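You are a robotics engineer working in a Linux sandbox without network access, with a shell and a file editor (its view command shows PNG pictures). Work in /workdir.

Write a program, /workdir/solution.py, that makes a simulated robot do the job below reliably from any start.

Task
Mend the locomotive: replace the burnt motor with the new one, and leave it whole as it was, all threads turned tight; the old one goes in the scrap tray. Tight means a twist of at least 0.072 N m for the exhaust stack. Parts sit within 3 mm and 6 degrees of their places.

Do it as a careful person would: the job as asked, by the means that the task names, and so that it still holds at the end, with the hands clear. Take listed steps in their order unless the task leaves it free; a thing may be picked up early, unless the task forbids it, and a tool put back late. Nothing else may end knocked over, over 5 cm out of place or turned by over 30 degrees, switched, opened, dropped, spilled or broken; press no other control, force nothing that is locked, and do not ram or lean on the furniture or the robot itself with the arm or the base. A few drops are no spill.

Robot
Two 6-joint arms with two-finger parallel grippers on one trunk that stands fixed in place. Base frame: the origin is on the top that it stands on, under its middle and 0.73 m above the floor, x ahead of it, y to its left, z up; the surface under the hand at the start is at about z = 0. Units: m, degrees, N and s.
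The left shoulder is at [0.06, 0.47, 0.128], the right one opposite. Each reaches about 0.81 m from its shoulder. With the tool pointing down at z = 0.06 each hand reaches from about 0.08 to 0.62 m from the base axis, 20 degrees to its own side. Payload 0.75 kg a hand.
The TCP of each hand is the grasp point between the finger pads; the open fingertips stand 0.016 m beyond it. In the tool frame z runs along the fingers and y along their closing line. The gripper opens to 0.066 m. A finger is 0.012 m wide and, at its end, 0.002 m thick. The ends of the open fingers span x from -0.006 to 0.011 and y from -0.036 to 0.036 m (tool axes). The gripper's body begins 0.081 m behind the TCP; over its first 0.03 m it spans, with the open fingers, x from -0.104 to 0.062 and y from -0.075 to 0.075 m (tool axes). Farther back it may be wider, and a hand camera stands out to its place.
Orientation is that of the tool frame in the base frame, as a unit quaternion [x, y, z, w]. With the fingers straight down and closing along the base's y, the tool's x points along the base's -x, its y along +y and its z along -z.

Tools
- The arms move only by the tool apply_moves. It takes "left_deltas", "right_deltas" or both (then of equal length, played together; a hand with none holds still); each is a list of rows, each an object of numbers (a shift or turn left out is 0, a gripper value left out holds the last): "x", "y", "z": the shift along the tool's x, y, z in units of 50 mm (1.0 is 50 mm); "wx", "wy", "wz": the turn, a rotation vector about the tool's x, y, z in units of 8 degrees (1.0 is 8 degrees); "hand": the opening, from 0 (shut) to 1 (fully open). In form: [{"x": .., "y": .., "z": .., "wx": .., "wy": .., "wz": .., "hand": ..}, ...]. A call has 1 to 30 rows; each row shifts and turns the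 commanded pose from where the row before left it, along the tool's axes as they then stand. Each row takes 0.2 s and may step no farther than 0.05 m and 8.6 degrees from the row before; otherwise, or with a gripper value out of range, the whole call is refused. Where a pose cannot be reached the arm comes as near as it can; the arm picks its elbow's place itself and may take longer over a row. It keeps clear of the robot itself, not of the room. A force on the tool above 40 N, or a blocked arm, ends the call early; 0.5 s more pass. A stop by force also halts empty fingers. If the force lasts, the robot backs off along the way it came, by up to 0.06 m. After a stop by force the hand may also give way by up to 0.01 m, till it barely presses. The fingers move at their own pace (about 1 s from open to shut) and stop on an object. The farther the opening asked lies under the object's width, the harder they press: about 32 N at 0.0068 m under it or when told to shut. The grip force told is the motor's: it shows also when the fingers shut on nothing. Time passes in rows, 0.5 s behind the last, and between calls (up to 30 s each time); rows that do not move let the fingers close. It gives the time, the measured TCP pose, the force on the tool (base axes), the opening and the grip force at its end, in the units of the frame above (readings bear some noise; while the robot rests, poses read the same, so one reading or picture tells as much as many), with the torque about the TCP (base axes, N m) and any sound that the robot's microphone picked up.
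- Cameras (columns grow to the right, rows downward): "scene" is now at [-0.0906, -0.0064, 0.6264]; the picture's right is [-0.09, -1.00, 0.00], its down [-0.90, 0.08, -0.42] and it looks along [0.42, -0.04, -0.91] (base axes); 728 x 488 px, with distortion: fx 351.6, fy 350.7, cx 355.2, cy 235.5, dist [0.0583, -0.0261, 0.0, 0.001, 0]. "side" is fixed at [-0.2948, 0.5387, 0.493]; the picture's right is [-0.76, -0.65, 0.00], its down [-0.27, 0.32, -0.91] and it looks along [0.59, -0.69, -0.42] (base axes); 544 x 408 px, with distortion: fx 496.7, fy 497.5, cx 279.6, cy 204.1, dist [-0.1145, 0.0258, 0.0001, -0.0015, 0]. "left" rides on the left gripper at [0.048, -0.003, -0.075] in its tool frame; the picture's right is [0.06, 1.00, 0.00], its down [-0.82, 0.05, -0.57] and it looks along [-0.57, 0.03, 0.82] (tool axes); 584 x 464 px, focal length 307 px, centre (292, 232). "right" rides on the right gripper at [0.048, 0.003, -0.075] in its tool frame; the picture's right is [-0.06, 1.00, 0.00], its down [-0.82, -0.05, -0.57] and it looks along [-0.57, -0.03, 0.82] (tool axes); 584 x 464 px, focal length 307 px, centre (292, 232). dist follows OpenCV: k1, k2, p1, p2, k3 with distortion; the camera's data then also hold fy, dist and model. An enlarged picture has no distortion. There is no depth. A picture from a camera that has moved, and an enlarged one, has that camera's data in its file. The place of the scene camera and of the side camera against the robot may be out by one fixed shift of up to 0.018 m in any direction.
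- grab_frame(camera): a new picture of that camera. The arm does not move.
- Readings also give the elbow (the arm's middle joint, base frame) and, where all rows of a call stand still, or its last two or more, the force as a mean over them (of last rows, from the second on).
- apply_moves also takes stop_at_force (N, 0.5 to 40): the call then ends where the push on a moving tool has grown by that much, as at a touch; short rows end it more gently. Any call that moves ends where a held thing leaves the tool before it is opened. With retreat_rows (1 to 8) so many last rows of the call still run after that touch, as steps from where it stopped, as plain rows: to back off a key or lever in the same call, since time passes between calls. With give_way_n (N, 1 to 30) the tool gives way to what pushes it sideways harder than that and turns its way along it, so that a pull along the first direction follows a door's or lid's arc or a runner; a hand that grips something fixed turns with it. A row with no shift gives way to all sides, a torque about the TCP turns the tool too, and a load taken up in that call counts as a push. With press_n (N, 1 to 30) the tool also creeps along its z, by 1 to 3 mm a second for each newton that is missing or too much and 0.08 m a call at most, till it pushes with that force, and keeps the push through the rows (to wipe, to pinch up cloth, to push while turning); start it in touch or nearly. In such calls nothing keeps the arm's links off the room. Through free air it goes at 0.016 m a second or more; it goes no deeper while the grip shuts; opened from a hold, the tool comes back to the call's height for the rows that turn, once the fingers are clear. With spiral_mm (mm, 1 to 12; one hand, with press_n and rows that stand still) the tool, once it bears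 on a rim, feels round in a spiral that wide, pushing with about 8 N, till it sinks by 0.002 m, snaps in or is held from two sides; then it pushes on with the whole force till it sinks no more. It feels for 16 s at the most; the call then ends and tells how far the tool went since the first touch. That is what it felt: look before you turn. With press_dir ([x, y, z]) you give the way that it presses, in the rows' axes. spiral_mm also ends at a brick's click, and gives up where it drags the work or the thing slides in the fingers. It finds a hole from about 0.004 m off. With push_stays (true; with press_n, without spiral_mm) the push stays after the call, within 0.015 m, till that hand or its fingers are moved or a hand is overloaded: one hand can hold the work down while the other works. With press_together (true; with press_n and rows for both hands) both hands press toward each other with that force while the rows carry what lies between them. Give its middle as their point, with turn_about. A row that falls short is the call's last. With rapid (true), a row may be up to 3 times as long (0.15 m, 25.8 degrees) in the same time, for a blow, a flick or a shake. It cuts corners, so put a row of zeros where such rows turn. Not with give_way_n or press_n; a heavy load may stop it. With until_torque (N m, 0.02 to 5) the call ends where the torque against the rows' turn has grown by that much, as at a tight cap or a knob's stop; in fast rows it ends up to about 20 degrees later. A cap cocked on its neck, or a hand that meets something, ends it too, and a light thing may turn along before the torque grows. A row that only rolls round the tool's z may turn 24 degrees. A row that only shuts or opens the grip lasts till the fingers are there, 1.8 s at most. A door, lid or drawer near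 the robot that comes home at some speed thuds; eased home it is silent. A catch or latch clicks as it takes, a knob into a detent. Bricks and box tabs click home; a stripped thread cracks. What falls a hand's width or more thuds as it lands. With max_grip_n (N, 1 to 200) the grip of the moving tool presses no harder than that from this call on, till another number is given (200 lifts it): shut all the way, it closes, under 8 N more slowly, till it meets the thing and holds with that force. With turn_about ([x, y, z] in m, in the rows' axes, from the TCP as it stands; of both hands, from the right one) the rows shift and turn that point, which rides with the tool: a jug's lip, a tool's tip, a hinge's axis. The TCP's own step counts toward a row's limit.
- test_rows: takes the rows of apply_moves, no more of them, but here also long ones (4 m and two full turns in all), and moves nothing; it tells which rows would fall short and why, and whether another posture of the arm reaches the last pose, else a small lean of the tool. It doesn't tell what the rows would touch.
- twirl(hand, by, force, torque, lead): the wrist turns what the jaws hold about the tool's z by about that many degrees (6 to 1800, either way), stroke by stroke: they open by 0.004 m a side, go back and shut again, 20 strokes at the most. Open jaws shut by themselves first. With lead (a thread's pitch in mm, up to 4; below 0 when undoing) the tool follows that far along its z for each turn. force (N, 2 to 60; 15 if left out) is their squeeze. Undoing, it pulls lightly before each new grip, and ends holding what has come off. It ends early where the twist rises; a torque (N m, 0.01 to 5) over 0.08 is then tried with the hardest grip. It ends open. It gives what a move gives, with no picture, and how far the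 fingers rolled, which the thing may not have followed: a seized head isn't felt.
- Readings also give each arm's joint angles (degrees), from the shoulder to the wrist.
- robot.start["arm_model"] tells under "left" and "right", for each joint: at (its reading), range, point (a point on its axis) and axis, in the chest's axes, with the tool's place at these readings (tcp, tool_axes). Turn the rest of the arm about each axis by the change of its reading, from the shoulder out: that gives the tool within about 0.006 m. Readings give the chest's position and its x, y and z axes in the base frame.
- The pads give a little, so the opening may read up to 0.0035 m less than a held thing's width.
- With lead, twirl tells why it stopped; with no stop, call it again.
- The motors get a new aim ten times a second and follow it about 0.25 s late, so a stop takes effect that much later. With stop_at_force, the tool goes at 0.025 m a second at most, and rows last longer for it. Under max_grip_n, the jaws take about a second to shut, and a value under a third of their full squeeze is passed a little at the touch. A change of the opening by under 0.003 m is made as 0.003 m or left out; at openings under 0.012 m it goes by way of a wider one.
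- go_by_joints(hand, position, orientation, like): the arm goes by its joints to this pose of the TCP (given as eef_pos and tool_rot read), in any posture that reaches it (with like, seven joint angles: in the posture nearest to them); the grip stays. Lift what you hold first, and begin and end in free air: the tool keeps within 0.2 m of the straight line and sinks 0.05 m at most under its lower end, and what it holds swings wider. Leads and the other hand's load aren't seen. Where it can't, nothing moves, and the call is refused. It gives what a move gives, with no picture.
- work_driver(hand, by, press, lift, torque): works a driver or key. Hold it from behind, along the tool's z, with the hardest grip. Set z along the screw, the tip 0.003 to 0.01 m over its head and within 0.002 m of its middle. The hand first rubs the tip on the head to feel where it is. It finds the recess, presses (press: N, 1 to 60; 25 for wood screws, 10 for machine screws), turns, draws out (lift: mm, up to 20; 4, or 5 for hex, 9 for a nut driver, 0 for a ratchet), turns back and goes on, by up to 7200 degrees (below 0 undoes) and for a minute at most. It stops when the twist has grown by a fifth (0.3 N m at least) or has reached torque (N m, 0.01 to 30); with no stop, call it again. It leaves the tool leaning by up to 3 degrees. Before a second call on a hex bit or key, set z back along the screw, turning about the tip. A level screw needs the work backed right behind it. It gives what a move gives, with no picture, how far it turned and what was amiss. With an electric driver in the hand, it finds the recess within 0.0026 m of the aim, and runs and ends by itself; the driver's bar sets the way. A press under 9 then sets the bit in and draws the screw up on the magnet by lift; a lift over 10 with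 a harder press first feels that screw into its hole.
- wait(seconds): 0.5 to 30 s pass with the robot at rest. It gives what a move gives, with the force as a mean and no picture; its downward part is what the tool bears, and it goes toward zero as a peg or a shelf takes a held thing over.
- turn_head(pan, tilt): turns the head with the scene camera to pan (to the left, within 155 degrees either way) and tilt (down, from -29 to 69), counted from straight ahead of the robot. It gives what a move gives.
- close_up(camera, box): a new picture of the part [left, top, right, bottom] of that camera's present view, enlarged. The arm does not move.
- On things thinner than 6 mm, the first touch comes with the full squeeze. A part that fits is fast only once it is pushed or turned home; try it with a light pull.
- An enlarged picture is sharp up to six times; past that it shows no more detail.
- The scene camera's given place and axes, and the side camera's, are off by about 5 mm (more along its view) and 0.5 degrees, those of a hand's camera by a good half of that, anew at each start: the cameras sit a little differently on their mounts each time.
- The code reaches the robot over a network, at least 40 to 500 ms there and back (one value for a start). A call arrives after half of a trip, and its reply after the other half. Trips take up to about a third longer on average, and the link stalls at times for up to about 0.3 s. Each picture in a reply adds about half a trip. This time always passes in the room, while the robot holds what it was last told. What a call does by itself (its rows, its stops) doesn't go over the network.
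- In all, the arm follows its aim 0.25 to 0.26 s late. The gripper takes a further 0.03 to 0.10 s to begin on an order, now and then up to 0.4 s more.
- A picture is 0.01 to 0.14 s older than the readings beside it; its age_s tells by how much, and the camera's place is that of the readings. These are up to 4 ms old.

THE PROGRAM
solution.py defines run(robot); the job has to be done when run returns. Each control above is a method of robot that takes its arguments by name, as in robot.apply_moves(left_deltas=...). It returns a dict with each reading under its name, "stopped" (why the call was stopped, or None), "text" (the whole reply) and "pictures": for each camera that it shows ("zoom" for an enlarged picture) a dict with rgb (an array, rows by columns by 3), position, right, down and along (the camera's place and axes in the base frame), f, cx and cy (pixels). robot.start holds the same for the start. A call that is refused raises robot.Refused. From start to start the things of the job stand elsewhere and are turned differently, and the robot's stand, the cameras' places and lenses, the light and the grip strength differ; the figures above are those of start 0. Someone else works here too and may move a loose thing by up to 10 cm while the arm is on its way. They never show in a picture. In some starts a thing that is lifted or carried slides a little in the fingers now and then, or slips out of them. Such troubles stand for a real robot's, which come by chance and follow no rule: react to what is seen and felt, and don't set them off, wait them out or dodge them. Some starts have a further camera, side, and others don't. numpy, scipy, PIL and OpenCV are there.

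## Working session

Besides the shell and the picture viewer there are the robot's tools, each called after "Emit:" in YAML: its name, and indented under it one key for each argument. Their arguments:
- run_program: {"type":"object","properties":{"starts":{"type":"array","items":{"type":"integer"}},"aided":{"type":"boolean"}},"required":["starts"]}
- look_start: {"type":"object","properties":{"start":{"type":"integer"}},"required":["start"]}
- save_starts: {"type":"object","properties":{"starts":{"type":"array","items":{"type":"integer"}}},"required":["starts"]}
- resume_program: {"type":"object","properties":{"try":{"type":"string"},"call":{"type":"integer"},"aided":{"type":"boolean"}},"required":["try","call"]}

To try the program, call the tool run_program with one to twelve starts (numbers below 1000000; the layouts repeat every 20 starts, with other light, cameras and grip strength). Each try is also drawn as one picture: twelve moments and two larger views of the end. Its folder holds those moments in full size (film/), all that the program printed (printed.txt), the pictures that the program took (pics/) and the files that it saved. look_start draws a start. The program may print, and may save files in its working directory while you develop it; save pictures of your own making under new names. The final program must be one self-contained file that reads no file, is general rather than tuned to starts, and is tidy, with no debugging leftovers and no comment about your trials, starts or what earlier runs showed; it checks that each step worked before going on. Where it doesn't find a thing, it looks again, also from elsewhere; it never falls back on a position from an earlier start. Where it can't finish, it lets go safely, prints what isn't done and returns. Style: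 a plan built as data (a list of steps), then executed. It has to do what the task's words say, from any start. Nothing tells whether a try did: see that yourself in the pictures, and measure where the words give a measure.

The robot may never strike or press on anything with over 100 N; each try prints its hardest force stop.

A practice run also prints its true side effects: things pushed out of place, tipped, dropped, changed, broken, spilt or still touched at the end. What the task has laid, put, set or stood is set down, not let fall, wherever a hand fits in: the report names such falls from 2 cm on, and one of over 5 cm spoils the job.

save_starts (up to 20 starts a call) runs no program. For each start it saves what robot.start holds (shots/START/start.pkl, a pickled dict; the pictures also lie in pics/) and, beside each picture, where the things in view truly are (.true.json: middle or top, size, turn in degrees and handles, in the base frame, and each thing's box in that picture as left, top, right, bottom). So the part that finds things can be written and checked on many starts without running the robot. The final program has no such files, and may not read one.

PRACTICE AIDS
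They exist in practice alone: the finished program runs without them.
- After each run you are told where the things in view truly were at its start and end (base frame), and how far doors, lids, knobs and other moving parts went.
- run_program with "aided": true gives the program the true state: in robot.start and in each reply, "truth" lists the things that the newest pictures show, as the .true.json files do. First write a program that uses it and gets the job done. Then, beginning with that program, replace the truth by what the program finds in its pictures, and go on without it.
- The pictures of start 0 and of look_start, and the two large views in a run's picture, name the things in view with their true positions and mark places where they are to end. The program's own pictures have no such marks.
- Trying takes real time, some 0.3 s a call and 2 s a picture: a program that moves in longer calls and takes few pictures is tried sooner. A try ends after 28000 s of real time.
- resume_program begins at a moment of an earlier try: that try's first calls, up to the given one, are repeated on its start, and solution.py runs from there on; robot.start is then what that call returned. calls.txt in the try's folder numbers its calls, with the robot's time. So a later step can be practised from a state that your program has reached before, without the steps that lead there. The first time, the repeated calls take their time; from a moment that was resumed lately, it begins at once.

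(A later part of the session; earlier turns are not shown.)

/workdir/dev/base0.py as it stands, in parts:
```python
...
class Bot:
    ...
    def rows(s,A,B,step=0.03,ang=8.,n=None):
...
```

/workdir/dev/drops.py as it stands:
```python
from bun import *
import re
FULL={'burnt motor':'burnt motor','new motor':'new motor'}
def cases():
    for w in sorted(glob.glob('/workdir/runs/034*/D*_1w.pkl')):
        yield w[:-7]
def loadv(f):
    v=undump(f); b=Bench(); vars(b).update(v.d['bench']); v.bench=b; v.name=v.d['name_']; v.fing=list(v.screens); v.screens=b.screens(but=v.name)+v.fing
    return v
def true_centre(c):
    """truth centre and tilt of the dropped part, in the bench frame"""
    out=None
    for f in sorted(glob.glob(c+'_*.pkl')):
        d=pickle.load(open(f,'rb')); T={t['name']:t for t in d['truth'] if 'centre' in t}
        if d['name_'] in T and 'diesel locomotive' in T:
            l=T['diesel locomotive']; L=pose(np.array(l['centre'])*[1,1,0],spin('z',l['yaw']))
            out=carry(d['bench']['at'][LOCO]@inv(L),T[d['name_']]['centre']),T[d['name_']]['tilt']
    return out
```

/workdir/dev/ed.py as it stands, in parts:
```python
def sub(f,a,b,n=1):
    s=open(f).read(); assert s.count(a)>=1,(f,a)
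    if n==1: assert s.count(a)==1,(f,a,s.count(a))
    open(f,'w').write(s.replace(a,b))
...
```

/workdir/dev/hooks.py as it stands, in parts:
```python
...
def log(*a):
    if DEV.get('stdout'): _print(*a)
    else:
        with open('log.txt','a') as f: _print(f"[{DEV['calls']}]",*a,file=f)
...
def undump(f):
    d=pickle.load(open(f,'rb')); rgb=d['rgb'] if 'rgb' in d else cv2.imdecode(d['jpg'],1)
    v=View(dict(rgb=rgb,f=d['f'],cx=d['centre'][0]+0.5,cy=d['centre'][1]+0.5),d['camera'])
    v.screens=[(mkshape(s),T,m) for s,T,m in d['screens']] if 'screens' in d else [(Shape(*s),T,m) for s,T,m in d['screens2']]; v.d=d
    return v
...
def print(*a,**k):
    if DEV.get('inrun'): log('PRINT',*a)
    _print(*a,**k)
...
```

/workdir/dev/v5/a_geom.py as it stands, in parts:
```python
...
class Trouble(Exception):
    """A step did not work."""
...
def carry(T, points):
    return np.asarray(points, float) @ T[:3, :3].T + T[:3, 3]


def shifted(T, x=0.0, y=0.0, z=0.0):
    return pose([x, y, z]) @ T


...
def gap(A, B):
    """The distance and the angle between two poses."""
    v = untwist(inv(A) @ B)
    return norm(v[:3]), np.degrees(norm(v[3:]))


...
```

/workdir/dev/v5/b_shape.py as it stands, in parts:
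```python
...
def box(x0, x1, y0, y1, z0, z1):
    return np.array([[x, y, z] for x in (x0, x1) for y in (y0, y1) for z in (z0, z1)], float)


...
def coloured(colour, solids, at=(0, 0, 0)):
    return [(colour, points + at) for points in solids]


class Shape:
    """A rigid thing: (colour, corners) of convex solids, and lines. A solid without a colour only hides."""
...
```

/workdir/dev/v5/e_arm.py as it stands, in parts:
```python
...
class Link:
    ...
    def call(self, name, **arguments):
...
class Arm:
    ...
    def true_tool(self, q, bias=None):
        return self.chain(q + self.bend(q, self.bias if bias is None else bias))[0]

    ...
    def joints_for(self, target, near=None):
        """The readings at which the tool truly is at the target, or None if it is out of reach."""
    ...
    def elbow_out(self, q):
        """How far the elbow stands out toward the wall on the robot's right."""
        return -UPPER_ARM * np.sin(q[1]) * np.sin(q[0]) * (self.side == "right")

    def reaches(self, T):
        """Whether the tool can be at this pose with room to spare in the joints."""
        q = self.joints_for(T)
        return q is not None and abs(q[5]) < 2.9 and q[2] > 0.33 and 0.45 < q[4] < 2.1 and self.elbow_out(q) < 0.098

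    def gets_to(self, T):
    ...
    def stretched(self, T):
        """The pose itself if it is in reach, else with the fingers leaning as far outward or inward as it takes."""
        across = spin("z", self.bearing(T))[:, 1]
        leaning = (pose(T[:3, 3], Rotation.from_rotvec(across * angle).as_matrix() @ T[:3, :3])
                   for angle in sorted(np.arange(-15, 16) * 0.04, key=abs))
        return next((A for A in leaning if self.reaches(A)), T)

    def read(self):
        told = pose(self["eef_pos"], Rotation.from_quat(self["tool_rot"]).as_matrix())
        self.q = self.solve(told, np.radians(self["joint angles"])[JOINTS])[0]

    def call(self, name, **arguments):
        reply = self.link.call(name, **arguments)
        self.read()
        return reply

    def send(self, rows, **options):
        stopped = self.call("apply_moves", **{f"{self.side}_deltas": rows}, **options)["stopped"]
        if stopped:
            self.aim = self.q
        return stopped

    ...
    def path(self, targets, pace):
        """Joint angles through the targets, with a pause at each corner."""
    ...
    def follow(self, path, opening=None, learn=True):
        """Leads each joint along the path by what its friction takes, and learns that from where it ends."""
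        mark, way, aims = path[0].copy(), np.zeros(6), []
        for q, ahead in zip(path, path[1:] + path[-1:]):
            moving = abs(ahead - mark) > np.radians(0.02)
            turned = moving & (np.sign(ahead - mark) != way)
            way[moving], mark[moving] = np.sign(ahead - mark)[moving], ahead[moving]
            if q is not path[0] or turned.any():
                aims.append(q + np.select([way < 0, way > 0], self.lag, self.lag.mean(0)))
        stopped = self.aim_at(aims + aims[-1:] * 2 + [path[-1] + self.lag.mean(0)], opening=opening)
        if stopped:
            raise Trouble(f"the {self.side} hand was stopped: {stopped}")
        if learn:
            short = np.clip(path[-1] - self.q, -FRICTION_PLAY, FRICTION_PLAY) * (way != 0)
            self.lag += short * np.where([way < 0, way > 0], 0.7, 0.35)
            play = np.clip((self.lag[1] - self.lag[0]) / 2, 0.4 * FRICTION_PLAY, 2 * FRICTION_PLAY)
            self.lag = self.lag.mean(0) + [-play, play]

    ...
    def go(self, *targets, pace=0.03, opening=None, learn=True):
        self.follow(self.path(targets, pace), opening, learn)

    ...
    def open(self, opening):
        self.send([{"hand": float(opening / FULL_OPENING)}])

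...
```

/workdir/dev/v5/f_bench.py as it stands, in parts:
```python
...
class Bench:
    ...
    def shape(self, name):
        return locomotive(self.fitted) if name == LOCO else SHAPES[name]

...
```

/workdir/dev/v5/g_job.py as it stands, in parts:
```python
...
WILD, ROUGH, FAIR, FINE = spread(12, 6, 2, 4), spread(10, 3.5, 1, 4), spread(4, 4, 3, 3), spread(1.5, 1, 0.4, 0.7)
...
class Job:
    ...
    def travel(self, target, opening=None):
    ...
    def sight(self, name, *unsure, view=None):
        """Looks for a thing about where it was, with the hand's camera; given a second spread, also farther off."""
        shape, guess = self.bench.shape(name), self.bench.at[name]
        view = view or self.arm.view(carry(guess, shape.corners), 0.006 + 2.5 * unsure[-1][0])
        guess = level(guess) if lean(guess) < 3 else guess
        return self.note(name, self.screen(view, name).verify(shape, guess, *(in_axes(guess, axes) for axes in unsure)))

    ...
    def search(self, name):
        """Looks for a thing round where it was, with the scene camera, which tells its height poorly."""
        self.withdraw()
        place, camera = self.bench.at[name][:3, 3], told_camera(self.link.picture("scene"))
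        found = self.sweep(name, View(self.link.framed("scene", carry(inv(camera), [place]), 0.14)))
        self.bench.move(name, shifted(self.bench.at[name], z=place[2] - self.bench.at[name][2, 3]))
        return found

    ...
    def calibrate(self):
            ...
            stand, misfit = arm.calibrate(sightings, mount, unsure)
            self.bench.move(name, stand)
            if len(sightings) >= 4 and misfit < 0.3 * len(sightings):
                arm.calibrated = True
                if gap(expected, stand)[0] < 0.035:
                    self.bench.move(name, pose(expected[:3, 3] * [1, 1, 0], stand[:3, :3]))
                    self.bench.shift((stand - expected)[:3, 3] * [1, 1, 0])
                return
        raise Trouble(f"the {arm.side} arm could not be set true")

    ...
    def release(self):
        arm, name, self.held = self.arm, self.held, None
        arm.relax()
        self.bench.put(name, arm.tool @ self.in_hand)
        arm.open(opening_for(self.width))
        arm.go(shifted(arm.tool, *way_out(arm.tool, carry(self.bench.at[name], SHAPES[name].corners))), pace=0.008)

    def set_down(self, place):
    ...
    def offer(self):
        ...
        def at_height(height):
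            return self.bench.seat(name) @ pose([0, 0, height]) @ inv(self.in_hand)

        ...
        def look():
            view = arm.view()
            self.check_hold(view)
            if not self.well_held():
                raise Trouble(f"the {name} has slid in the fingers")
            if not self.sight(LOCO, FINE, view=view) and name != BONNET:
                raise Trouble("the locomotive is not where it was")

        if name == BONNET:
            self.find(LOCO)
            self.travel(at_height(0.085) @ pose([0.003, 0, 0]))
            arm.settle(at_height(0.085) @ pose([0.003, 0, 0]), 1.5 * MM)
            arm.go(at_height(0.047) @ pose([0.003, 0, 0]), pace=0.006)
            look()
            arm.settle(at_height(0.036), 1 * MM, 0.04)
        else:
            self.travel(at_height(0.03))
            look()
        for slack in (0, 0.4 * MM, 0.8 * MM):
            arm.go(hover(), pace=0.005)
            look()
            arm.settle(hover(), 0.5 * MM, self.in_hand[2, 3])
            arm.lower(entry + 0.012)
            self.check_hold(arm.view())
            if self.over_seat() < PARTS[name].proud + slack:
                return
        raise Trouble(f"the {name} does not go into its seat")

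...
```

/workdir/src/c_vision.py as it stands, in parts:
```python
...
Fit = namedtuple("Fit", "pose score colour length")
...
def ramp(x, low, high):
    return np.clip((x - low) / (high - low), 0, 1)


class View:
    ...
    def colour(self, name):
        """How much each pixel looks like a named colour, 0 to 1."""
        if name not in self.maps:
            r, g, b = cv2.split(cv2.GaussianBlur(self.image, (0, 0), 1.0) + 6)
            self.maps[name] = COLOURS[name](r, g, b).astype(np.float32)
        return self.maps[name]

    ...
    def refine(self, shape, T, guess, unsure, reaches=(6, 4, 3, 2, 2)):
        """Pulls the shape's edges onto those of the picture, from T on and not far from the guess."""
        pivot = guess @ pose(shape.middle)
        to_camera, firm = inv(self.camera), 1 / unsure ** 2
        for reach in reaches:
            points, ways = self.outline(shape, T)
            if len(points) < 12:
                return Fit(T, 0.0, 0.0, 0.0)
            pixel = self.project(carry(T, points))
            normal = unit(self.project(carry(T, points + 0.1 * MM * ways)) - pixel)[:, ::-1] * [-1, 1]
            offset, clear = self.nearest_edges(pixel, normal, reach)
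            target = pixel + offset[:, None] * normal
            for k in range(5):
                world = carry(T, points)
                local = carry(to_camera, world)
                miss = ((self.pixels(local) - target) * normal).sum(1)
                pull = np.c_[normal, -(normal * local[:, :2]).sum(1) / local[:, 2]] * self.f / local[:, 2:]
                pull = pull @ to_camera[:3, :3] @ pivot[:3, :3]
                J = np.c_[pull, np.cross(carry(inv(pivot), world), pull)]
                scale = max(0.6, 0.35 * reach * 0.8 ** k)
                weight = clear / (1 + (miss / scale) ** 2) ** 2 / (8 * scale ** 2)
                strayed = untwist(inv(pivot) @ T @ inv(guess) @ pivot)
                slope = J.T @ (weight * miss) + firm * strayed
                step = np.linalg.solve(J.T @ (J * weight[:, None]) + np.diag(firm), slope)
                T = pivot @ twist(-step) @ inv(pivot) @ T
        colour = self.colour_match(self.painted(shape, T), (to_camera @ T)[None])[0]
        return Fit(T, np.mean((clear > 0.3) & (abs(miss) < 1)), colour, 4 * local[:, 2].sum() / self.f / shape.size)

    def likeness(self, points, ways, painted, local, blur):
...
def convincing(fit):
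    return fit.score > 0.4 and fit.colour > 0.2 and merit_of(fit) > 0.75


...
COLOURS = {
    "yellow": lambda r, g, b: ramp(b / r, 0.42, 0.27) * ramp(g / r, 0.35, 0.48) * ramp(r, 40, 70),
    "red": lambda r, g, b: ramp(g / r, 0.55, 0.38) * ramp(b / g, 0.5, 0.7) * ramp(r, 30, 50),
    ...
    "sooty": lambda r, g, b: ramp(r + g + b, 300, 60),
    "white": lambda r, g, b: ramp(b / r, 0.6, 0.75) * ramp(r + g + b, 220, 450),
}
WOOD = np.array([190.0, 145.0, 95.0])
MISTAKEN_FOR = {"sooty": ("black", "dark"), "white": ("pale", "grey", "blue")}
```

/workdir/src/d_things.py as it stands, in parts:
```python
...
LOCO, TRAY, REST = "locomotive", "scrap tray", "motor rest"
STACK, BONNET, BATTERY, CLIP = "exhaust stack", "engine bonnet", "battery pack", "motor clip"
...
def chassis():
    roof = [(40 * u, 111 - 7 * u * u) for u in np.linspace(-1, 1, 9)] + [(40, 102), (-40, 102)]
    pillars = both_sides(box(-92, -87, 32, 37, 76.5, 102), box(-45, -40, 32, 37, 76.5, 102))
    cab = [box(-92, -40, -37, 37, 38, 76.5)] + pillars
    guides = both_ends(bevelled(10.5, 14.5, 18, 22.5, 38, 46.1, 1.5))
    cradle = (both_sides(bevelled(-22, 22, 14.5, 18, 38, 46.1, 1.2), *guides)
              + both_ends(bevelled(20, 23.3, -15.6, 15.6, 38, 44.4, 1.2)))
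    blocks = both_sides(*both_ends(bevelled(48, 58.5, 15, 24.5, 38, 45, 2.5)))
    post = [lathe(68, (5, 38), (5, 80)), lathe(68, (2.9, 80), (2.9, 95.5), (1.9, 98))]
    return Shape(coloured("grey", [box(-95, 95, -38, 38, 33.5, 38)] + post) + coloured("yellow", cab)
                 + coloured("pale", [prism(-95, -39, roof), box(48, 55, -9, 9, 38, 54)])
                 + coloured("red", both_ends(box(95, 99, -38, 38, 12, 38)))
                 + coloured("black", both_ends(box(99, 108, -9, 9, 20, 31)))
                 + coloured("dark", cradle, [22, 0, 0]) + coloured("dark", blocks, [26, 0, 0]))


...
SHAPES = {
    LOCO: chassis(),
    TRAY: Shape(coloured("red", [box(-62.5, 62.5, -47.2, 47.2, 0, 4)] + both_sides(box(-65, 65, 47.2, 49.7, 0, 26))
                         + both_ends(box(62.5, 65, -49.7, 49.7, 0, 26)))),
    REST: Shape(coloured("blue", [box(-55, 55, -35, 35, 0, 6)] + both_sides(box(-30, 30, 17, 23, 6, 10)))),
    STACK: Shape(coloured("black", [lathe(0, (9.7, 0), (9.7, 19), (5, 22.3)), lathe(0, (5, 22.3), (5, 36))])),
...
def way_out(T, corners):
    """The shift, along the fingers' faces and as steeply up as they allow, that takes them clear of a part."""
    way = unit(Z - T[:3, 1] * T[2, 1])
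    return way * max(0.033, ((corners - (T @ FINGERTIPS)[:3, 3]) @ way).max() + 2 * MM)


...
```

View /workdir/pics/v.png

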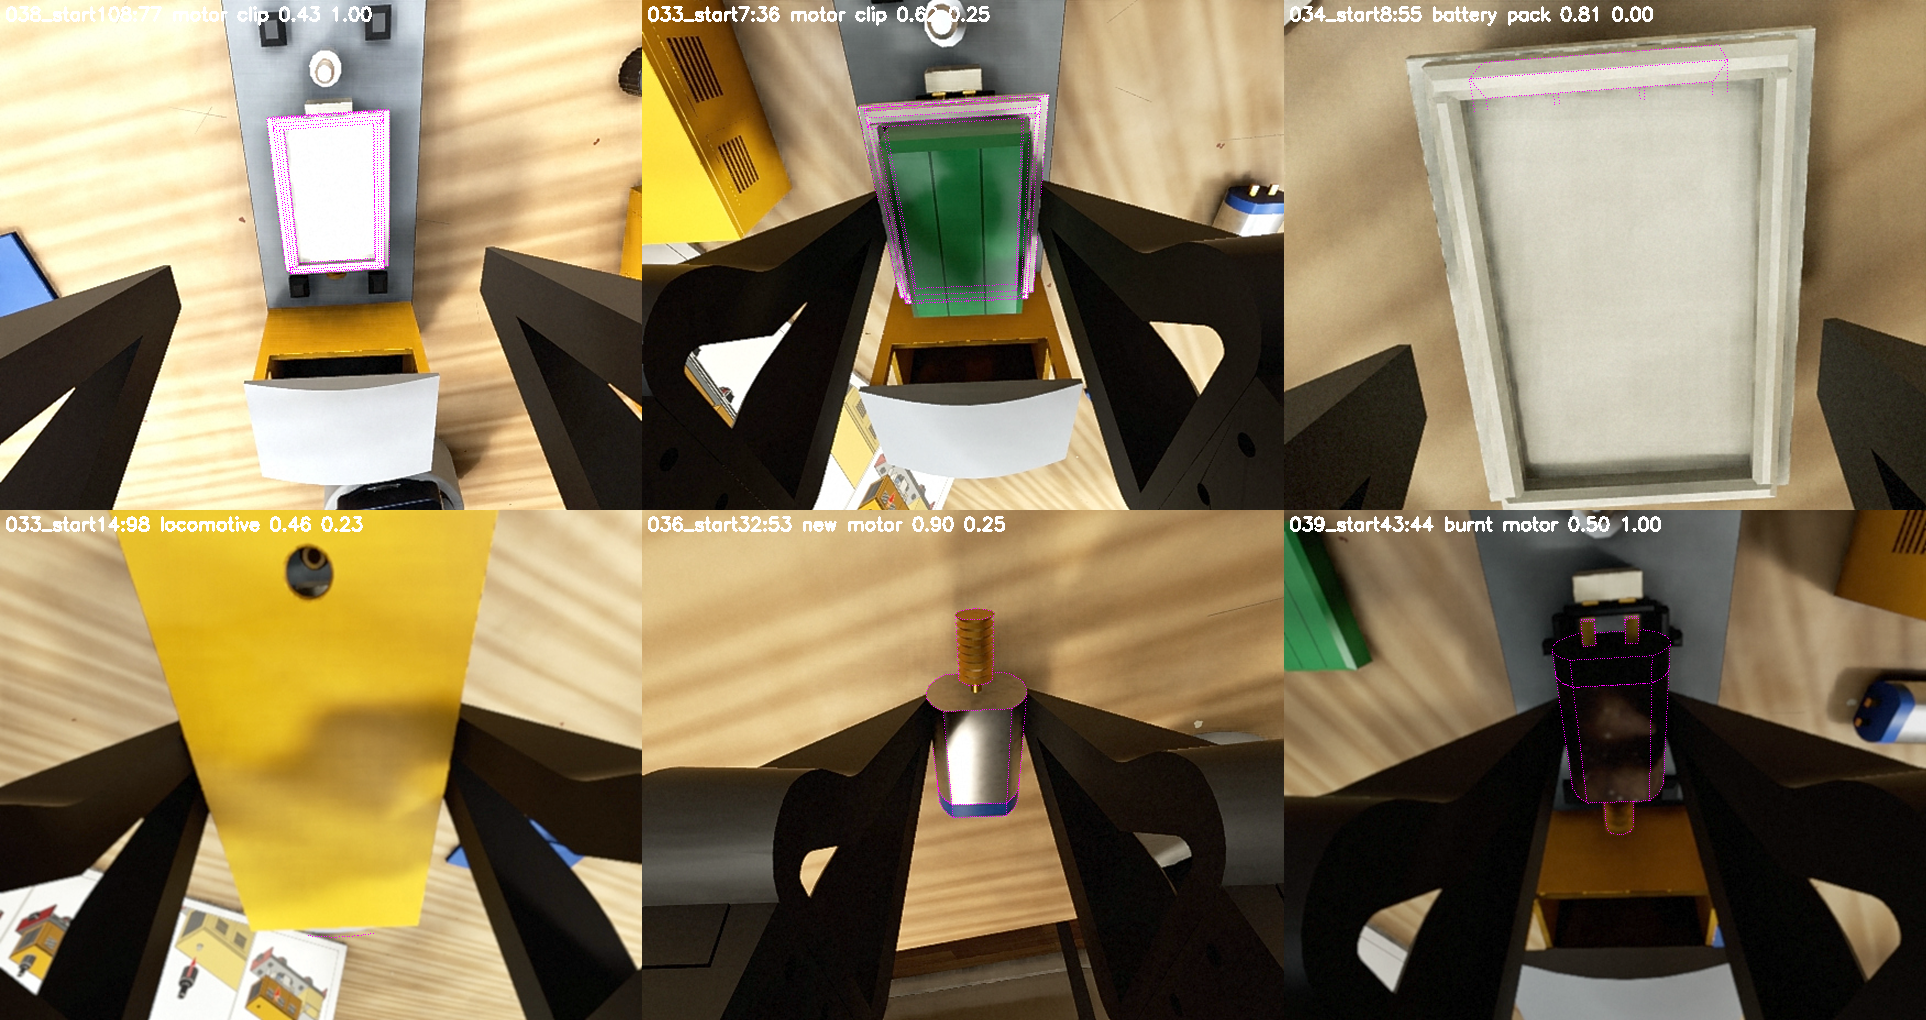

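```bash
cd /workdir; python - <<'E'
import glob,re,collections
for d in sorted(glob.glob('runs/03[5689]_*')):
    try: tr=open(d+'/trace.txt').read().split('\n')
    except: continue
    ctx={}; cur=''
    acts=[]
    for l in open(d+'/log.txt'):
        m=re.match(r'\[(\d+)\] === STEP (\d+)',l)
        if m: step=m[2]
        m=re.match(r'\[(\d+)\]   (find|search|hunt|reach_for|lift|offer|confirm|release|recover|park) ',l)
        if m: acts.append((int(m[1]),step+m[2]))
    low=collections.OrderedDict()
    for l in tr:
        m=re.match(r'(\d+) \w+ \d+ (\w) .* q \[([^\]]*)\] aim \[([^\]]*)\]',l)
        if not m: continue
        n=int(m[1]); q=float(m[3].split()[2]); a=float(m[4].split()[2])
        if q<29:
            act=([x for k,x in acts if k<n] or ['-'])[-1]
            key=m[2]+':'+act
            if key not in low or q<low[key][0]: low[key]=(q,a)
    if low: print(d[5:],int(d.split('start')[1])%20,' '.join(f'{k}={v[0]:.0f}/{v[1]:.0f}' for k,v in list(low.items())[:12]))
E
```

```text
035_start1 1 r:7hunt=24/25
035_start4 4 r:4hunt=26/26 l:4hunt=16/24
035_start5 5 l:1park=24/33 l:1release=18/22 r:5hunt=12/23 r:5recover=12/12
035_start6 6 r:9hunt=16/25
035_start8 8 r:6hunt=20/24
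035_start9 9 r:7hunt=15/20 r:7reach_for=28/30
036_start20 0 l:1release=27/29
036_start32 12 r:7hunt=29/30
036_start34 14 r:10find=25/26
038_start102 2 r:7find=26/27
038_start108 8 l:1release=26/28
039_start42 2 r:7find=29/30
039_start43 3 r:7hunt=14/22
039_start44 4 r:8hunt=17/23
039_start45 5 l:1release=12/108
039_start46 6 r:7find=24/24 r:8hunt=22/28
039_start47 7 r:5hunt=27/29 l:5hunt=20/25
039_start50 10 r:7hunt=26/24
039_start51 11 r:8hunt=12/86 r:8reach_for=14/131 r:8find=15/67 l:8hunt=24/25
```

```bash
cd /workdir/dev; cat fake.py; cat ed.py; cat mk.sh; cat drop.py inj.py; grep -h 'spot' ../runs/03[5689]_*/log.txt | head -0; for d in ../runs/03[5689]_*; do s=${d##*start}; l=$(awk '/STEP 1 /{f=1} /STEP 2 /{f=0} f&&/spot \[/' $d/log.txt | head -1 | cut -c1-70); [ -n "$l" ] && echo "$((s%20)) $s $l"; done | sort -n
```

```text
from drops import *
def fakejob(start):
    class R:
        class Refused(Exception): pass
    r=R(); r.start=pickle.load(open(f'/workdir/shots/{start}/start.pkl','rb'))
    return Job(r)
def sub(f,a,b,n=1):
    s=open(f).read(); assert s.count(a)>=1,(f,a)
    if n==1: assert s.count(a)==1,(f,a,s.count(a))
    open(f,'w').write(s.replace(a,b))
def between(f,a,b,new):
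    s=open(f).read(); assert s.count(a)==1,(f,a,s.count(a)); i=s.index(a); j=s.index(b,i) if b else len(s)
    open(f,'w').write(s[:i]+new+s[j:])
A,B,C,D,E,F,G=['/workdir/src/'+n for n in 'a_geom.py b_shape.py c_vision.py d_things.py e_arm.py f_bench.py g_job.py'.split()]
#!/bin/bash
cd /workdir; cat src/*.py dev/hooks.py "$@" > solution.py; python3 -m py_compile solution.py

# ---- injected drops
RNG=np.random.default_rng()
_send=Arm.send
def _send2(self,rows,**o):
    job=DEV.get('job')
    if job and job.held and DEV.get('drop') is not None and self is job.arm:
        for k,r in enumerate(rows):
            DEV['drop']-=50*norm([r.get('x',0),r.get('y',0),r.get('z',0)])
            if DEV['drop']<=0:
                DEV['drop']=None; name=job.held
                rows=[dict(r) for r in rows[:k+3]]; rows[k]['hand']=1.0 if self.width>0.04 else float((self.width+0.025)/FULL_OPENING)
                _send(self,rows+[STILL]*2); _send(self,[{'hand':0.0},STILL]); self.aim=self.q
                DEV['drops']=DEV.get('drops',0)+1
                log('INJECTED',name,pr(self.tool@job.in_hand),'w',self.width)
                return 'the held thing left the tool'
    return _send(self,rows,**o)
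Arm.send=_send2
_attempt=attempt
DEV['when']=sorted(RNG.choice([2,3,4,5,6,7,8,9,10,11],2,replace=False))
def attempt(job,title,*a):
    k=[e[0] for e in PLAN].index(title)
    if k in DEV['when']: DEV['drop']=RNG.uniform(12,300); log('WILL DROP after',round(DEV['drop']))
    return _attempt(job,title,*a)
0 0 [27]   spot [  95. -110.    0.    0.    0.  120.]
0 120 [25]   spot [  95. -110.    0.    0.    0.   30.]
0 20 [27]   spot [ 110. -110.    0.    0.    0.   30.]
0 40 [25]   spot [  95. -110.    0.    0.    0.    0.]
1 1 [27]   spot [305.  10.   0.   0.   0. -90.]
1 41 [28]   spot [305.  10.   0.   0.   0. -90.]
2 102 [28]   spot [ 95. 100.   0.   0.   0. 180.]
2 2 [29]   spot [ 80. 100.   0.   0.   0. -90.]
2 42 [26]   spot [ 95. 100.   0.   0.   0. 180.]
3 3 [30]   spot [140.  25.   0.   0.   0. -30.]
3 43 [27]   spot [125.  40.   0.   0.   0. -30.]
4 4 [27]   spot [125.  70.   0.   0.   0. -60.]
4 44 [31]   spot [ 320.   10.    0.    0.    0. -120.]
5 25 [26]   spot [290. -65.   0.   0.   0.  90.]
5 45 [27]   spot [290. -65.   0.   0.   0. -90.]
5 5 [33]   spot [305. -65.   0.   0.   0.  90.]
6 46 [28]   spot [365.  10.   0.   0.   0. -90.]
6 6 [27]   spot [380.  -5.   0.   0.   0. -90.]
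7 27 [27]   spot [125.  70.   0.   0.   0. -60.]
7 47 [27]   spot [125.  70.   0.   0.   0. -60.]
7 7 [27]   spot [125.  70.   0.   0.   0. -60.]
8 108 [25]   spot [  80. -110.    0.    0.    0.   30.]
8 48 [27]   spot [  80. -110.    0.    0.    0.   30.]
8 8 [25]   spot [ 80. 115.   0.   0.   0. -60.]
9 49 [28]   spot [  95.  100.    0.    0.    0. -150.]
9 9 [25]   spot [365.  10.   0.   0.   0. -30.]
10 10 [25]   spot [185.  -5.   0.   0.   0. -90.]
10 30 [25]   spot [185.  -5.   0.   0.   0. -90.]
10 50 [25]   spot [185.  -5.   0.   0.   0. -90.]
11 11 [32]   spot [170.  -5.   0.   0.   0. -90.]
11 111 [26]   spot [170.  -5.   0.   0.   0. -90.]
11 51 [27]   spot [170.  -5.   0.   0.   0. -90.]
12 32 [27]   spot [ 125.   70.    0.    0.    0. -120.]
13 33 [27]   spot [155.  -5.   0.   0.   0. -90.]
14 34 [28]   spot [ 95. 100.   0.   0.   0. -30.]
15 35 [27]   spot [ 140.   40.    0.    0.    0. -150.]
16 36 [28]   spot [140.  -5.   0.   0.   0. -60.]
17 37 [27]   spot [155.  10.   0.   0.   0. -30.]
18 38 [25]   spot [125.  55.   0.   0.   0. -60.]
19 39 [25]   spot [140.  25.   0.   0.   0. -60.]
```

```bash
cd /workdir; cp -r src dev/v6_src; cd dev; python - <<'E'
from ed import *
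sub(E,'''        stopped = self.call("apply_moves", **{f"{self.side}_deltas": rows}, **options)["stopped"]
        if stopped:
''','''        """Plays the rows. Tells why they were cut short, if they were; the motors then aim at where they are."""
        reply = self.call("apply_moves", **{f"{self.side}_deltas": rows}, **options)
        stopped = reply["stopped"] or next((line for line in reply["text"].split("\\n") if "out of reach" in line), None)
        if stopped:
''')
sub(E,'''    def reaches(self, T):
        """Whether the tool can be at this pose with room to spare in the joints."""
        q = self.joints_for(T)
        return q is not None and abs(q[5]) < 2.9 and q[2] > 0.33 and 0.45 < q[4] < 2.1 and self.elbow_out(q) < 0.098
''','''    def reaches(self, T, bent=0.33):
        """Whether the tool can be at this pose with the elbow bent that much, and room to spare in the joints."""
        q = self.joints_for(T)
        return q is not None and abs(q[5]) < 2.9 and q[2] > bent and 0.45 < q[4] < 2.1 and self.elbow_out(q) < 0.098
''')
sub(E,'''        """The pose itself if it is in reach, else with the fingers leaning as far outward or inward as it takes."""''',
'''        """The pose itself if it is in easy reach, else with the fingers leaning as far out or in as that takes."""''')
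sub(E,"if self.reaches(A)), T)","if self.reaches(A, 0.5)), T)")
sub(E,'''            raise Trouble(f"the {self.side} hand was stopped: {stopped}")
        if learn:
''','''            raise Trouble(f"the {self.side} hand was stopped: {stopped}")
        if gap(self.tool, self.true_tool(path[-1]))[0] > 0.04:
            raise Trouble(f"the {self.side} hand did not get where it was sent")
        if learn:
''')
sub(G,'''        arm.go(shifted(arm.tool, *way_out(arm.tool, carry(self.bench.at[name], SHAPES[name].corners))), pace=0.008)
''','''        out = way_out(arm.tool, carry(self.bench.at[name], SHAPES[name].corners))
        arm.go(arm.stretched(shifted(arm.tool, *out)), pace=0.008)
''')
sub(G,'''        raise Trouble(f"the {arm.side} arm could not be set true")''','''        arm.bias, arm.mount = 0 * arm.bias, mount
        raise Trouble(f"the {arm.side} arm could not be set true")''')
sub(G,'''            if not self.sight(LOCO, FINE, view=view) and name != BONNET:
                raise Trouble("the locomotive is not where it was")
''','''            return self.sight(LOCO, FINE, view=view)
''')
sub(G,'''            self.travel(at_height(0.03))
            look()
''','''            self.travel(at_height(0.03))
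            if not look():
                raise Trouble("the locomotive is not where it was")
''')
sub(C,'''        return Fit(T, np.mean((clear > 0.3) & (abs(miss) < 1)), colour, 4 * local[:, 2].sum() / self.f / shape.size)
''','''        found = (clear > 0.3) & (abs(miss) < 1)
        u, v = pixel[~found].round().astype(int).T
        telling = len(found) - 0.5 * self.colour("glare")[v, u].sum()
        return Fit(T, found.sum() / telling, colour, 4 * local[:, 2].sum() / self.f / shape.size)
''')
sub(C,'''ramp(r + g + b, 220, 450),
''','''ramp(r + g + b, 220, 450),
    "glare": lambda r, g, b: ramp(r + g + b, 735, 765),
''')
sub(C,"ramp(g / r, 0.35, 0.48) * ramp(r, 40, 70)","ramp(g / r, 0.35, 0.48) * ramp(r, 28, 52)")
sub(C,"fit.colour > 0.2 and","fit.colour > 0.15 and")
sub(D,'''    return Shape(coloured("grey", [box(-95, 95, -38, 38, 33.5, 38)] + post) + coloured("yellow", cab)
''','''    return Shape(coloured("grey", [box(-95, 95, -38, 38, 33.5, 38)] + post)
                 + coloured("yellow", cab) + coloured("dark", [box(-89, -43, -34, 34, 76, 76.7)])
''')
E
cat ../src/b_shape.py | sed -n 1,126p
```

```text
# --------------------------------------------------------------------------------- models

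def box(x0, x1, y0, y1, z0, z1):
    return np.array([[x, y, z] for x in (x0, x1) for y in (y0, y1) for z in (z0, z1)], float)


def bevelled(x0, x1, y0, y1, z0, z1, bevel):
    top = box(x0 + bevel, x1 - bevel, y0 + bevel, y1 - bevel, z1, z1)[::2]
    return np.vstack([box(x0, x1, y0, y1, z0, z1 - bevel), top])


def lathe(x, *rings, sides=24):
    """An upright solid of revolution at x, from (radius, z) rings."""
    a = np.arange(sides) * 2 * np.pi / sides
    return np.vstack([np.c_[x + r * np.cos(a), r * np.sin(a), np.full(sides, z)] for r, z in rings])


def prism(x0, x1, outline):
    return np.array([[x, y, z] for x in (x0, x1) for y, z in outline], float)


def both_sides(*solids):
    return [points * [1, side, 1] for points in solids for side in (1, -1)]


def both_ends(*solids):
    return [points * [end, 1, 1] for points in solids for end in (1, -1)]


def coloured(colour, solids, at=(0, 0, 0)):
    return [(colour, points + at) for points in solids]


class Shape:
    """A rigid thing: (colour, corners) of convex solids, and lines. A solid without a colour only hides."""

    def __init__(self, solids, lines=()):
        self.solids, self.lines = solids, lines
        self.corners = np.vstack([points for _, points in solids] + list(lines)) * MM
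        planes, edges, starts, base = [], [], [], 0
        facets, paint = [np.zeros((0, 3, 3))], []
        for colour, points in solids:
            hull = ConvexHull(points * MM)
            _, kept, face = np.unique(np.round(hull.equations * [1, 1, 1, 100], 4) + 0.0, axis=0,
                                      return_index=True, return_inverse=True)
            face = face.ravel() + len(planes)
            starts.append(len(planes))
            planes.extend(hull.equations[kept])
            if colour:
                facets.append(hull.points[hull.simplices])
                paint += [colour] * len(face)
                edges += [(*np.delete(hull.simplices[i], j) + base, face[i], face[k])
                          for (i, j), k in np.ndenumerate(hull.neighbors) if k > i and face[k] != face[i]]
            base += len(points)
        for points in lines:
            edges += [(base + i, base + i + 1, -1, -1) for i in range(len(points) - 1)]
            base += len(points)
        self.planes, self.starts = np.reshape(planes, (-1, 4)), starts
        self.edges = np.array(edges, int).reshape(-1, 4)
        normals = np.vstack([self.planes[:, :3], [0, 0, 0]])
        self.sharp = (normals[self.edges[:, 2]] * normals[self.edges[:, 3]]).sum(1) < np.cos(np.radians(28))
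        self.facets, self.paint = np.vstack(facets), np.array(paint)
        self.middle, self.size = (self.corners.min(0) + self.corners.max(0)) / 2, norm(np.ptp(self.corners, axis=0))

    def laid(self, down, turn=np.eye(3)):
        """The shape's pose on the table, turned on the shortest way till that side of it is down."""
        T = pose(turn=swing(turn @ down, [0, 0, -1]).as_matrix() @ turn) @ pose(-self.middle)
        return shifted(T, z=-carry(T, self.corners)[:, 2].min())

    def turned(self, turn):
        """The move that turns the shape about its middle."""
        return pose(self.middle, turn) @ pose(-self.middle)

    @cache
    def skin(self, grain):
        """Points all over the shape, about that far apart."""
        points = np.vstack([self.corners, self.face_points(30000)[0]])
        return points[np.unique(np.round(points / grain), axis=0, return_index=True)[1]]

    def distance(self, points):
        """About how far the nearest of the points is from the shape; below zero if it is inside."""
        heights = points @ self.planes[:, :3].T + self.planes[:, 3]
        return np.maximum.reduceat(heights, self.starts, axis=1).min(initial=1)

    def hides(self, eye, points, margin=-0.15 * MM):
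        """Which of the points lie behind the shape, seen from the eye."""
        if not self.starts:
            return np.zeros(len(points), bool)
        height = self.planes[:, :3] @ eye + self.planes[:, 3] - margin
        rate = (points - eye) @ self.planes[:, :3].T + 1e-12
        t = -height / rate
        enter = np.maximum.reduceat(np.where(rate < 0, t, 0), self.starts, axis=1)
        leave = np.minimum.reduceat(np.where(rate > 0, t, 1), self.starts, axis=1)
        return (np.maximum(enter, 0) < np.minimum(leave, 1)).any(1)

    def edge_points(self, eye, step):
        """Points and directions on the edges that face the eye, about step radians apart."""
        front = np.r_[self.planes[:, :3] @ eye + self.planes[:, 3] > 0, True]
        a, b = front[self.edges[:, 2]], front[self.edges[:, 3]]
        edges = self.edges[(a != b) | (a & b & self.sharp)]
        A, B = self.corners[edges[:, 0]], self.corners[edges[:, 1]]
        length = norm(unit(A - eye) - unit(B - eye), axis=1) / step + 1e-9
        ends = np.cumsum(length)
        u = np.arange(0.5, length.sum())
        k = np.searchsorted(ends, u)
        return B[k] + (A - B)[k] * ((ends[k] - u) / length[k])[:, None], unit(B - A)[k]

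    @cache
    def face_points(self, count):
        """Points strewn over the faces, with their colours."""
        rng = np.random.default_rng(0)
        area = norm(np.cross(self.facets[:, 1] - self.facets[:, 0], self.facets[:, 2] - self.facets[:, 0]), axis=1)
        k = rng.choice(len(area), count, p=area / area.sum())
        return np.einsum("ij,ijk->ik", rng.dirichlet([1, 1, 1], count), self.facets[k]), self.paint[k]


def joined(placed):
    """One shape from (shape, pose) pairs."""
    return Shape([(colour, carry(T, points * MM) / MM) for shape, T in placed for colour, points in shape.solids],
                 [carry(T, points * MM) / MM for shape, T in placed for points in shape.lines])


def unit(v):
    return v / (norm(v, axis=-1, keepdims=True) + 1e-12)
```

```bash
cd /workdir/dev; python - <<'E'
from ed import *
sub(D,'''    return Shape(coloured("grey", [box(-95, 95, -38, 38, 33.5, 38)] + post)
                 + coloured("yellow", cab) + coloured("dark", [box(-89, -43, -34, 34, 76, 76.7)])
''','''    return Shape(coloured("grey", [box(-95, 95, -38, 38, 33.5, 38)] + post)
                 + coloured("yellow", cab) + coloured(None, [inside])
''')
sub(D,'''    cab = [box(-92, -40, -37, 37, 38, 76.5)] + pillars
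''','''    cab, inside = [box(-92, -40, -37, 37, 38, 76.5)] + pillars, box(-91, -41, -36, 36, 76, 76.7)
''')
E
cat > t61.py <<'E'
from bun import *
import re,sys,collections
out=collections.defaultdict(list)
for run in sys.argv[1:]:
    step=None
    for l in open(f'/workdir/runs/{run}/log.txt'):
        m=re.search(r'=== STEP (\d+)',l)
        if m: step=int(m[1])
        m=re.search(r'\]   (find|search|hunt|reach_for|lift|offer|confirm|release|recover|park) ',l)
        if m: ctx=m[1]
        m=re.search(r'L(\d+) l (\w+) s=([\d.]+) c=([\d.]+)',l)
        if not m or m[2]=='fingers' or float(m[3])<0.3: continue
        if float(m[3])+0.5*float(m[4])>1.02 and float(m[3])>0.58: continue
        v=undump(f'/workdir/runs/{run}/L{m[1]}.pkl'); d=v.d; so,li=d['shape']
        if d['name_']==LOCO: so=list(so)+coloured(None,[box(-91,-41,-36,36,76,76.7)])
        sh=Shape(so,li) if d['name_']!=TRAY else SHAPES[TRAY]
        f=v.refine(sh,d['fit'][0],d['guess'],d['unsure'],(2,2))
        print(run,m[1],step,ctx,m[2],m[3],m[4],'->',round(f.score,2),round(f.colour,2),'' if convincing(f) else 'BAD')
E
python t61.py 039_start43 038_start108 036_start32 039_start44 036_start20 | head -90
```

```text
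039_start43 038 5 reach_for locomot 0.74 0.49 -> 0.72 0.71 
039_start43 044 6 lift motor 0.50 1.00 -> 0.51 1.0 
039_start43 045 6 lift motor 0.50 1.00 -> 0.52 1.0 
039_start43 058 7 offer locomot 0.55 0.25 -> 0.55 0.7 
039_start43 060 7 find motor 0.69 0.48 -> 0.69 0.48 
039_start43 061 7 reach_for motor 0.68 0.42 -> 0.67 0.42 
039_start43 062 7 lift motor 0.78 0.44 -> 0.77 0.44 
039_start43 063 7 lift motor 0.78 0.44 -> 0.76 0.44 
039_start43 069 7 offer locomot 0.56 0.32 -> 0.55 0.69 
039_start43 071 7 find motor 0.69 0.48 -> 0.68 0.47 
039_start43 075 7 lift motor 0.79 0.46 -> 0.79 0.46 
039_start43 076 7 lift motor 0.78 0.46 -> 0.79 0.47 
039_start43 080 7 search motor 0.31 0.27 -> 0.32 0.27 BAD
039_start43 083 7 search motor 0.34 0.62 -> 0.34 0.62 BAD
039_start43 086 7 search motor 0.43 0.81 -> 0.42 0.8 
039_start43 089 7 reach_for motor 0.72 0.57 -> 0.71 0.57 
039_start43 090 7 lift motor 0.75 0.41 -> 0.75 0.41 
039_start43 091 7 lift motor 0.77 0.41 -> 0.77 0.41 
039_start43 092 7 reach_for motor 0.82 0.32 -> 0.82 0.32 
039_start43 093 7 lift motor 0.76 0.34 -> 0.75 0.34 
039_start43 094 7 lift motor 0.76 0.34 -> 0.75 0.34 
039_start43 095 7 find motor 0.77 0.32 -> 0.76 0.32 
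039_start43 096 7 reach_for motor 0.76 0.33 -> 0.75 0.32 
039_start43 097 7 lift motor 0.74 0.37 -> 0.74 0.37 
039_start43 098 7 lift motor 0.74 0.37 -> 0.74 0.37 
039_start43 101 7 offer locomot 0.65 0.65 -> 0.65 0.92 
039_start43 104 7 offer locomot 0.57 0.28 -> 0.56 0.69 
039_start43 106 7 find motor 0.70 0.49 -> 0.68 0.49 
039_start43 107 7 reach_for motor 0.66 0.43 -> 0.66 0.44 
039_start43 108 7 lift motor 0.75 0.47 -> 0.76 0.48 
039_start43 109 7 lift motor 0.75 0.47 -> 0.76 0.48 
039_start43 112 7 offer locomot 0.64 0.67 -> 0.63 0.92 
039_start43 115 7 offer locomot 0.55 0.25 -> 0.56 0.72 
039_start43 117 7 find motor 0.71 0.48 -> 0.69 0.48 
039_start43 118 7 reach_for motor 0.68 0.44 -> 0.67 0.44 
039_start43 119 7 lift motor 0.79 0.46 -> 0.78 0.46 
039_start43 120 7 lift motor 0.79 0.46 -> 0.78 0.46 
039_start43 123 7 offer locomot 0.66 0.66 -> 0.66 0.91 
039_start43 126 7 offer locomot 0.51 0.25 -> 0.51 0.67 
039_start43 128 7 find motor 0.71 0.47 -> 0.7 0.47 
039_start43 129 7 reach_for motor 0.68 0.44 -> 0.67 0.44 
039_start43 130 7 lift motor 0.75 0.51 -> 0.76 0.52 
039_start43 131 7 lift motor 0.76 0.51 -> 0.76 0.52 
039_start43 134 7 offer locomot 0.65 0.67 -> 0.64 0.91 
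039_start43 137 7 offer locomot 0.54 0.28 -> 0.53 0.75 
038_start108 041 6 find tray 0.57 0.66 -> 0.54 0.63 
038_start108 046 6 lift tray 0.43 0.82 -> 0.52 0.78 
038_start108 047 6 lift tray 0.47 0.86 -> 0.25 0.82 BAD
038_start108 077 8 confirm clip 0.43 1.00 -> 0.52 1.0 
038_start108 078 8 confirm clip 0.46 1.00 -> 0.6 1.0 
036_start32 039 6 find tray 0.64 0.67 -> 0.46 0.67 
036_start32 044 6 lift tray 0.55 0.80 -> 0.25 0.82 BAD
036_start32 045 6 lift tray 0.57 0.83 -> 0.35 0.86 BAD
036_start32 052 7 reach_for motor 0.83 0.29 -> 0.83 0.29 
036_start32 068 7 offer locomot 0.68 0.54 -> 0.69 0.82 
036_start32 111 10 find locomot 0.32 1.00 -> 0.32 1.0 BAD
039_start44 049 7 reach_for motor 0.71 0.49 -> 0.75 0.49 
039_start44 057 7 offer locomot 0.69 0.58 -> 0.69 0.85 
039_start44 111 8 confirm clip 0.55 1.00 -> 0.58 1.0 
036_start20 045 6 lift tray 0.50 0.81 -> 0.52 0.81 
036_start20 046 6 lift tray 0.51 0.81 -> 0.52 0.81 
036_start20 048 7 find motor 0.80 0.44 -> 0.79 0.45 
036_start20 049 7 reach_for motor 0.76 0.37 -> 0.76 0.37 
036_start20 057 7 offer locomot 0.70 0.46 -> 0.69 0.77 
```

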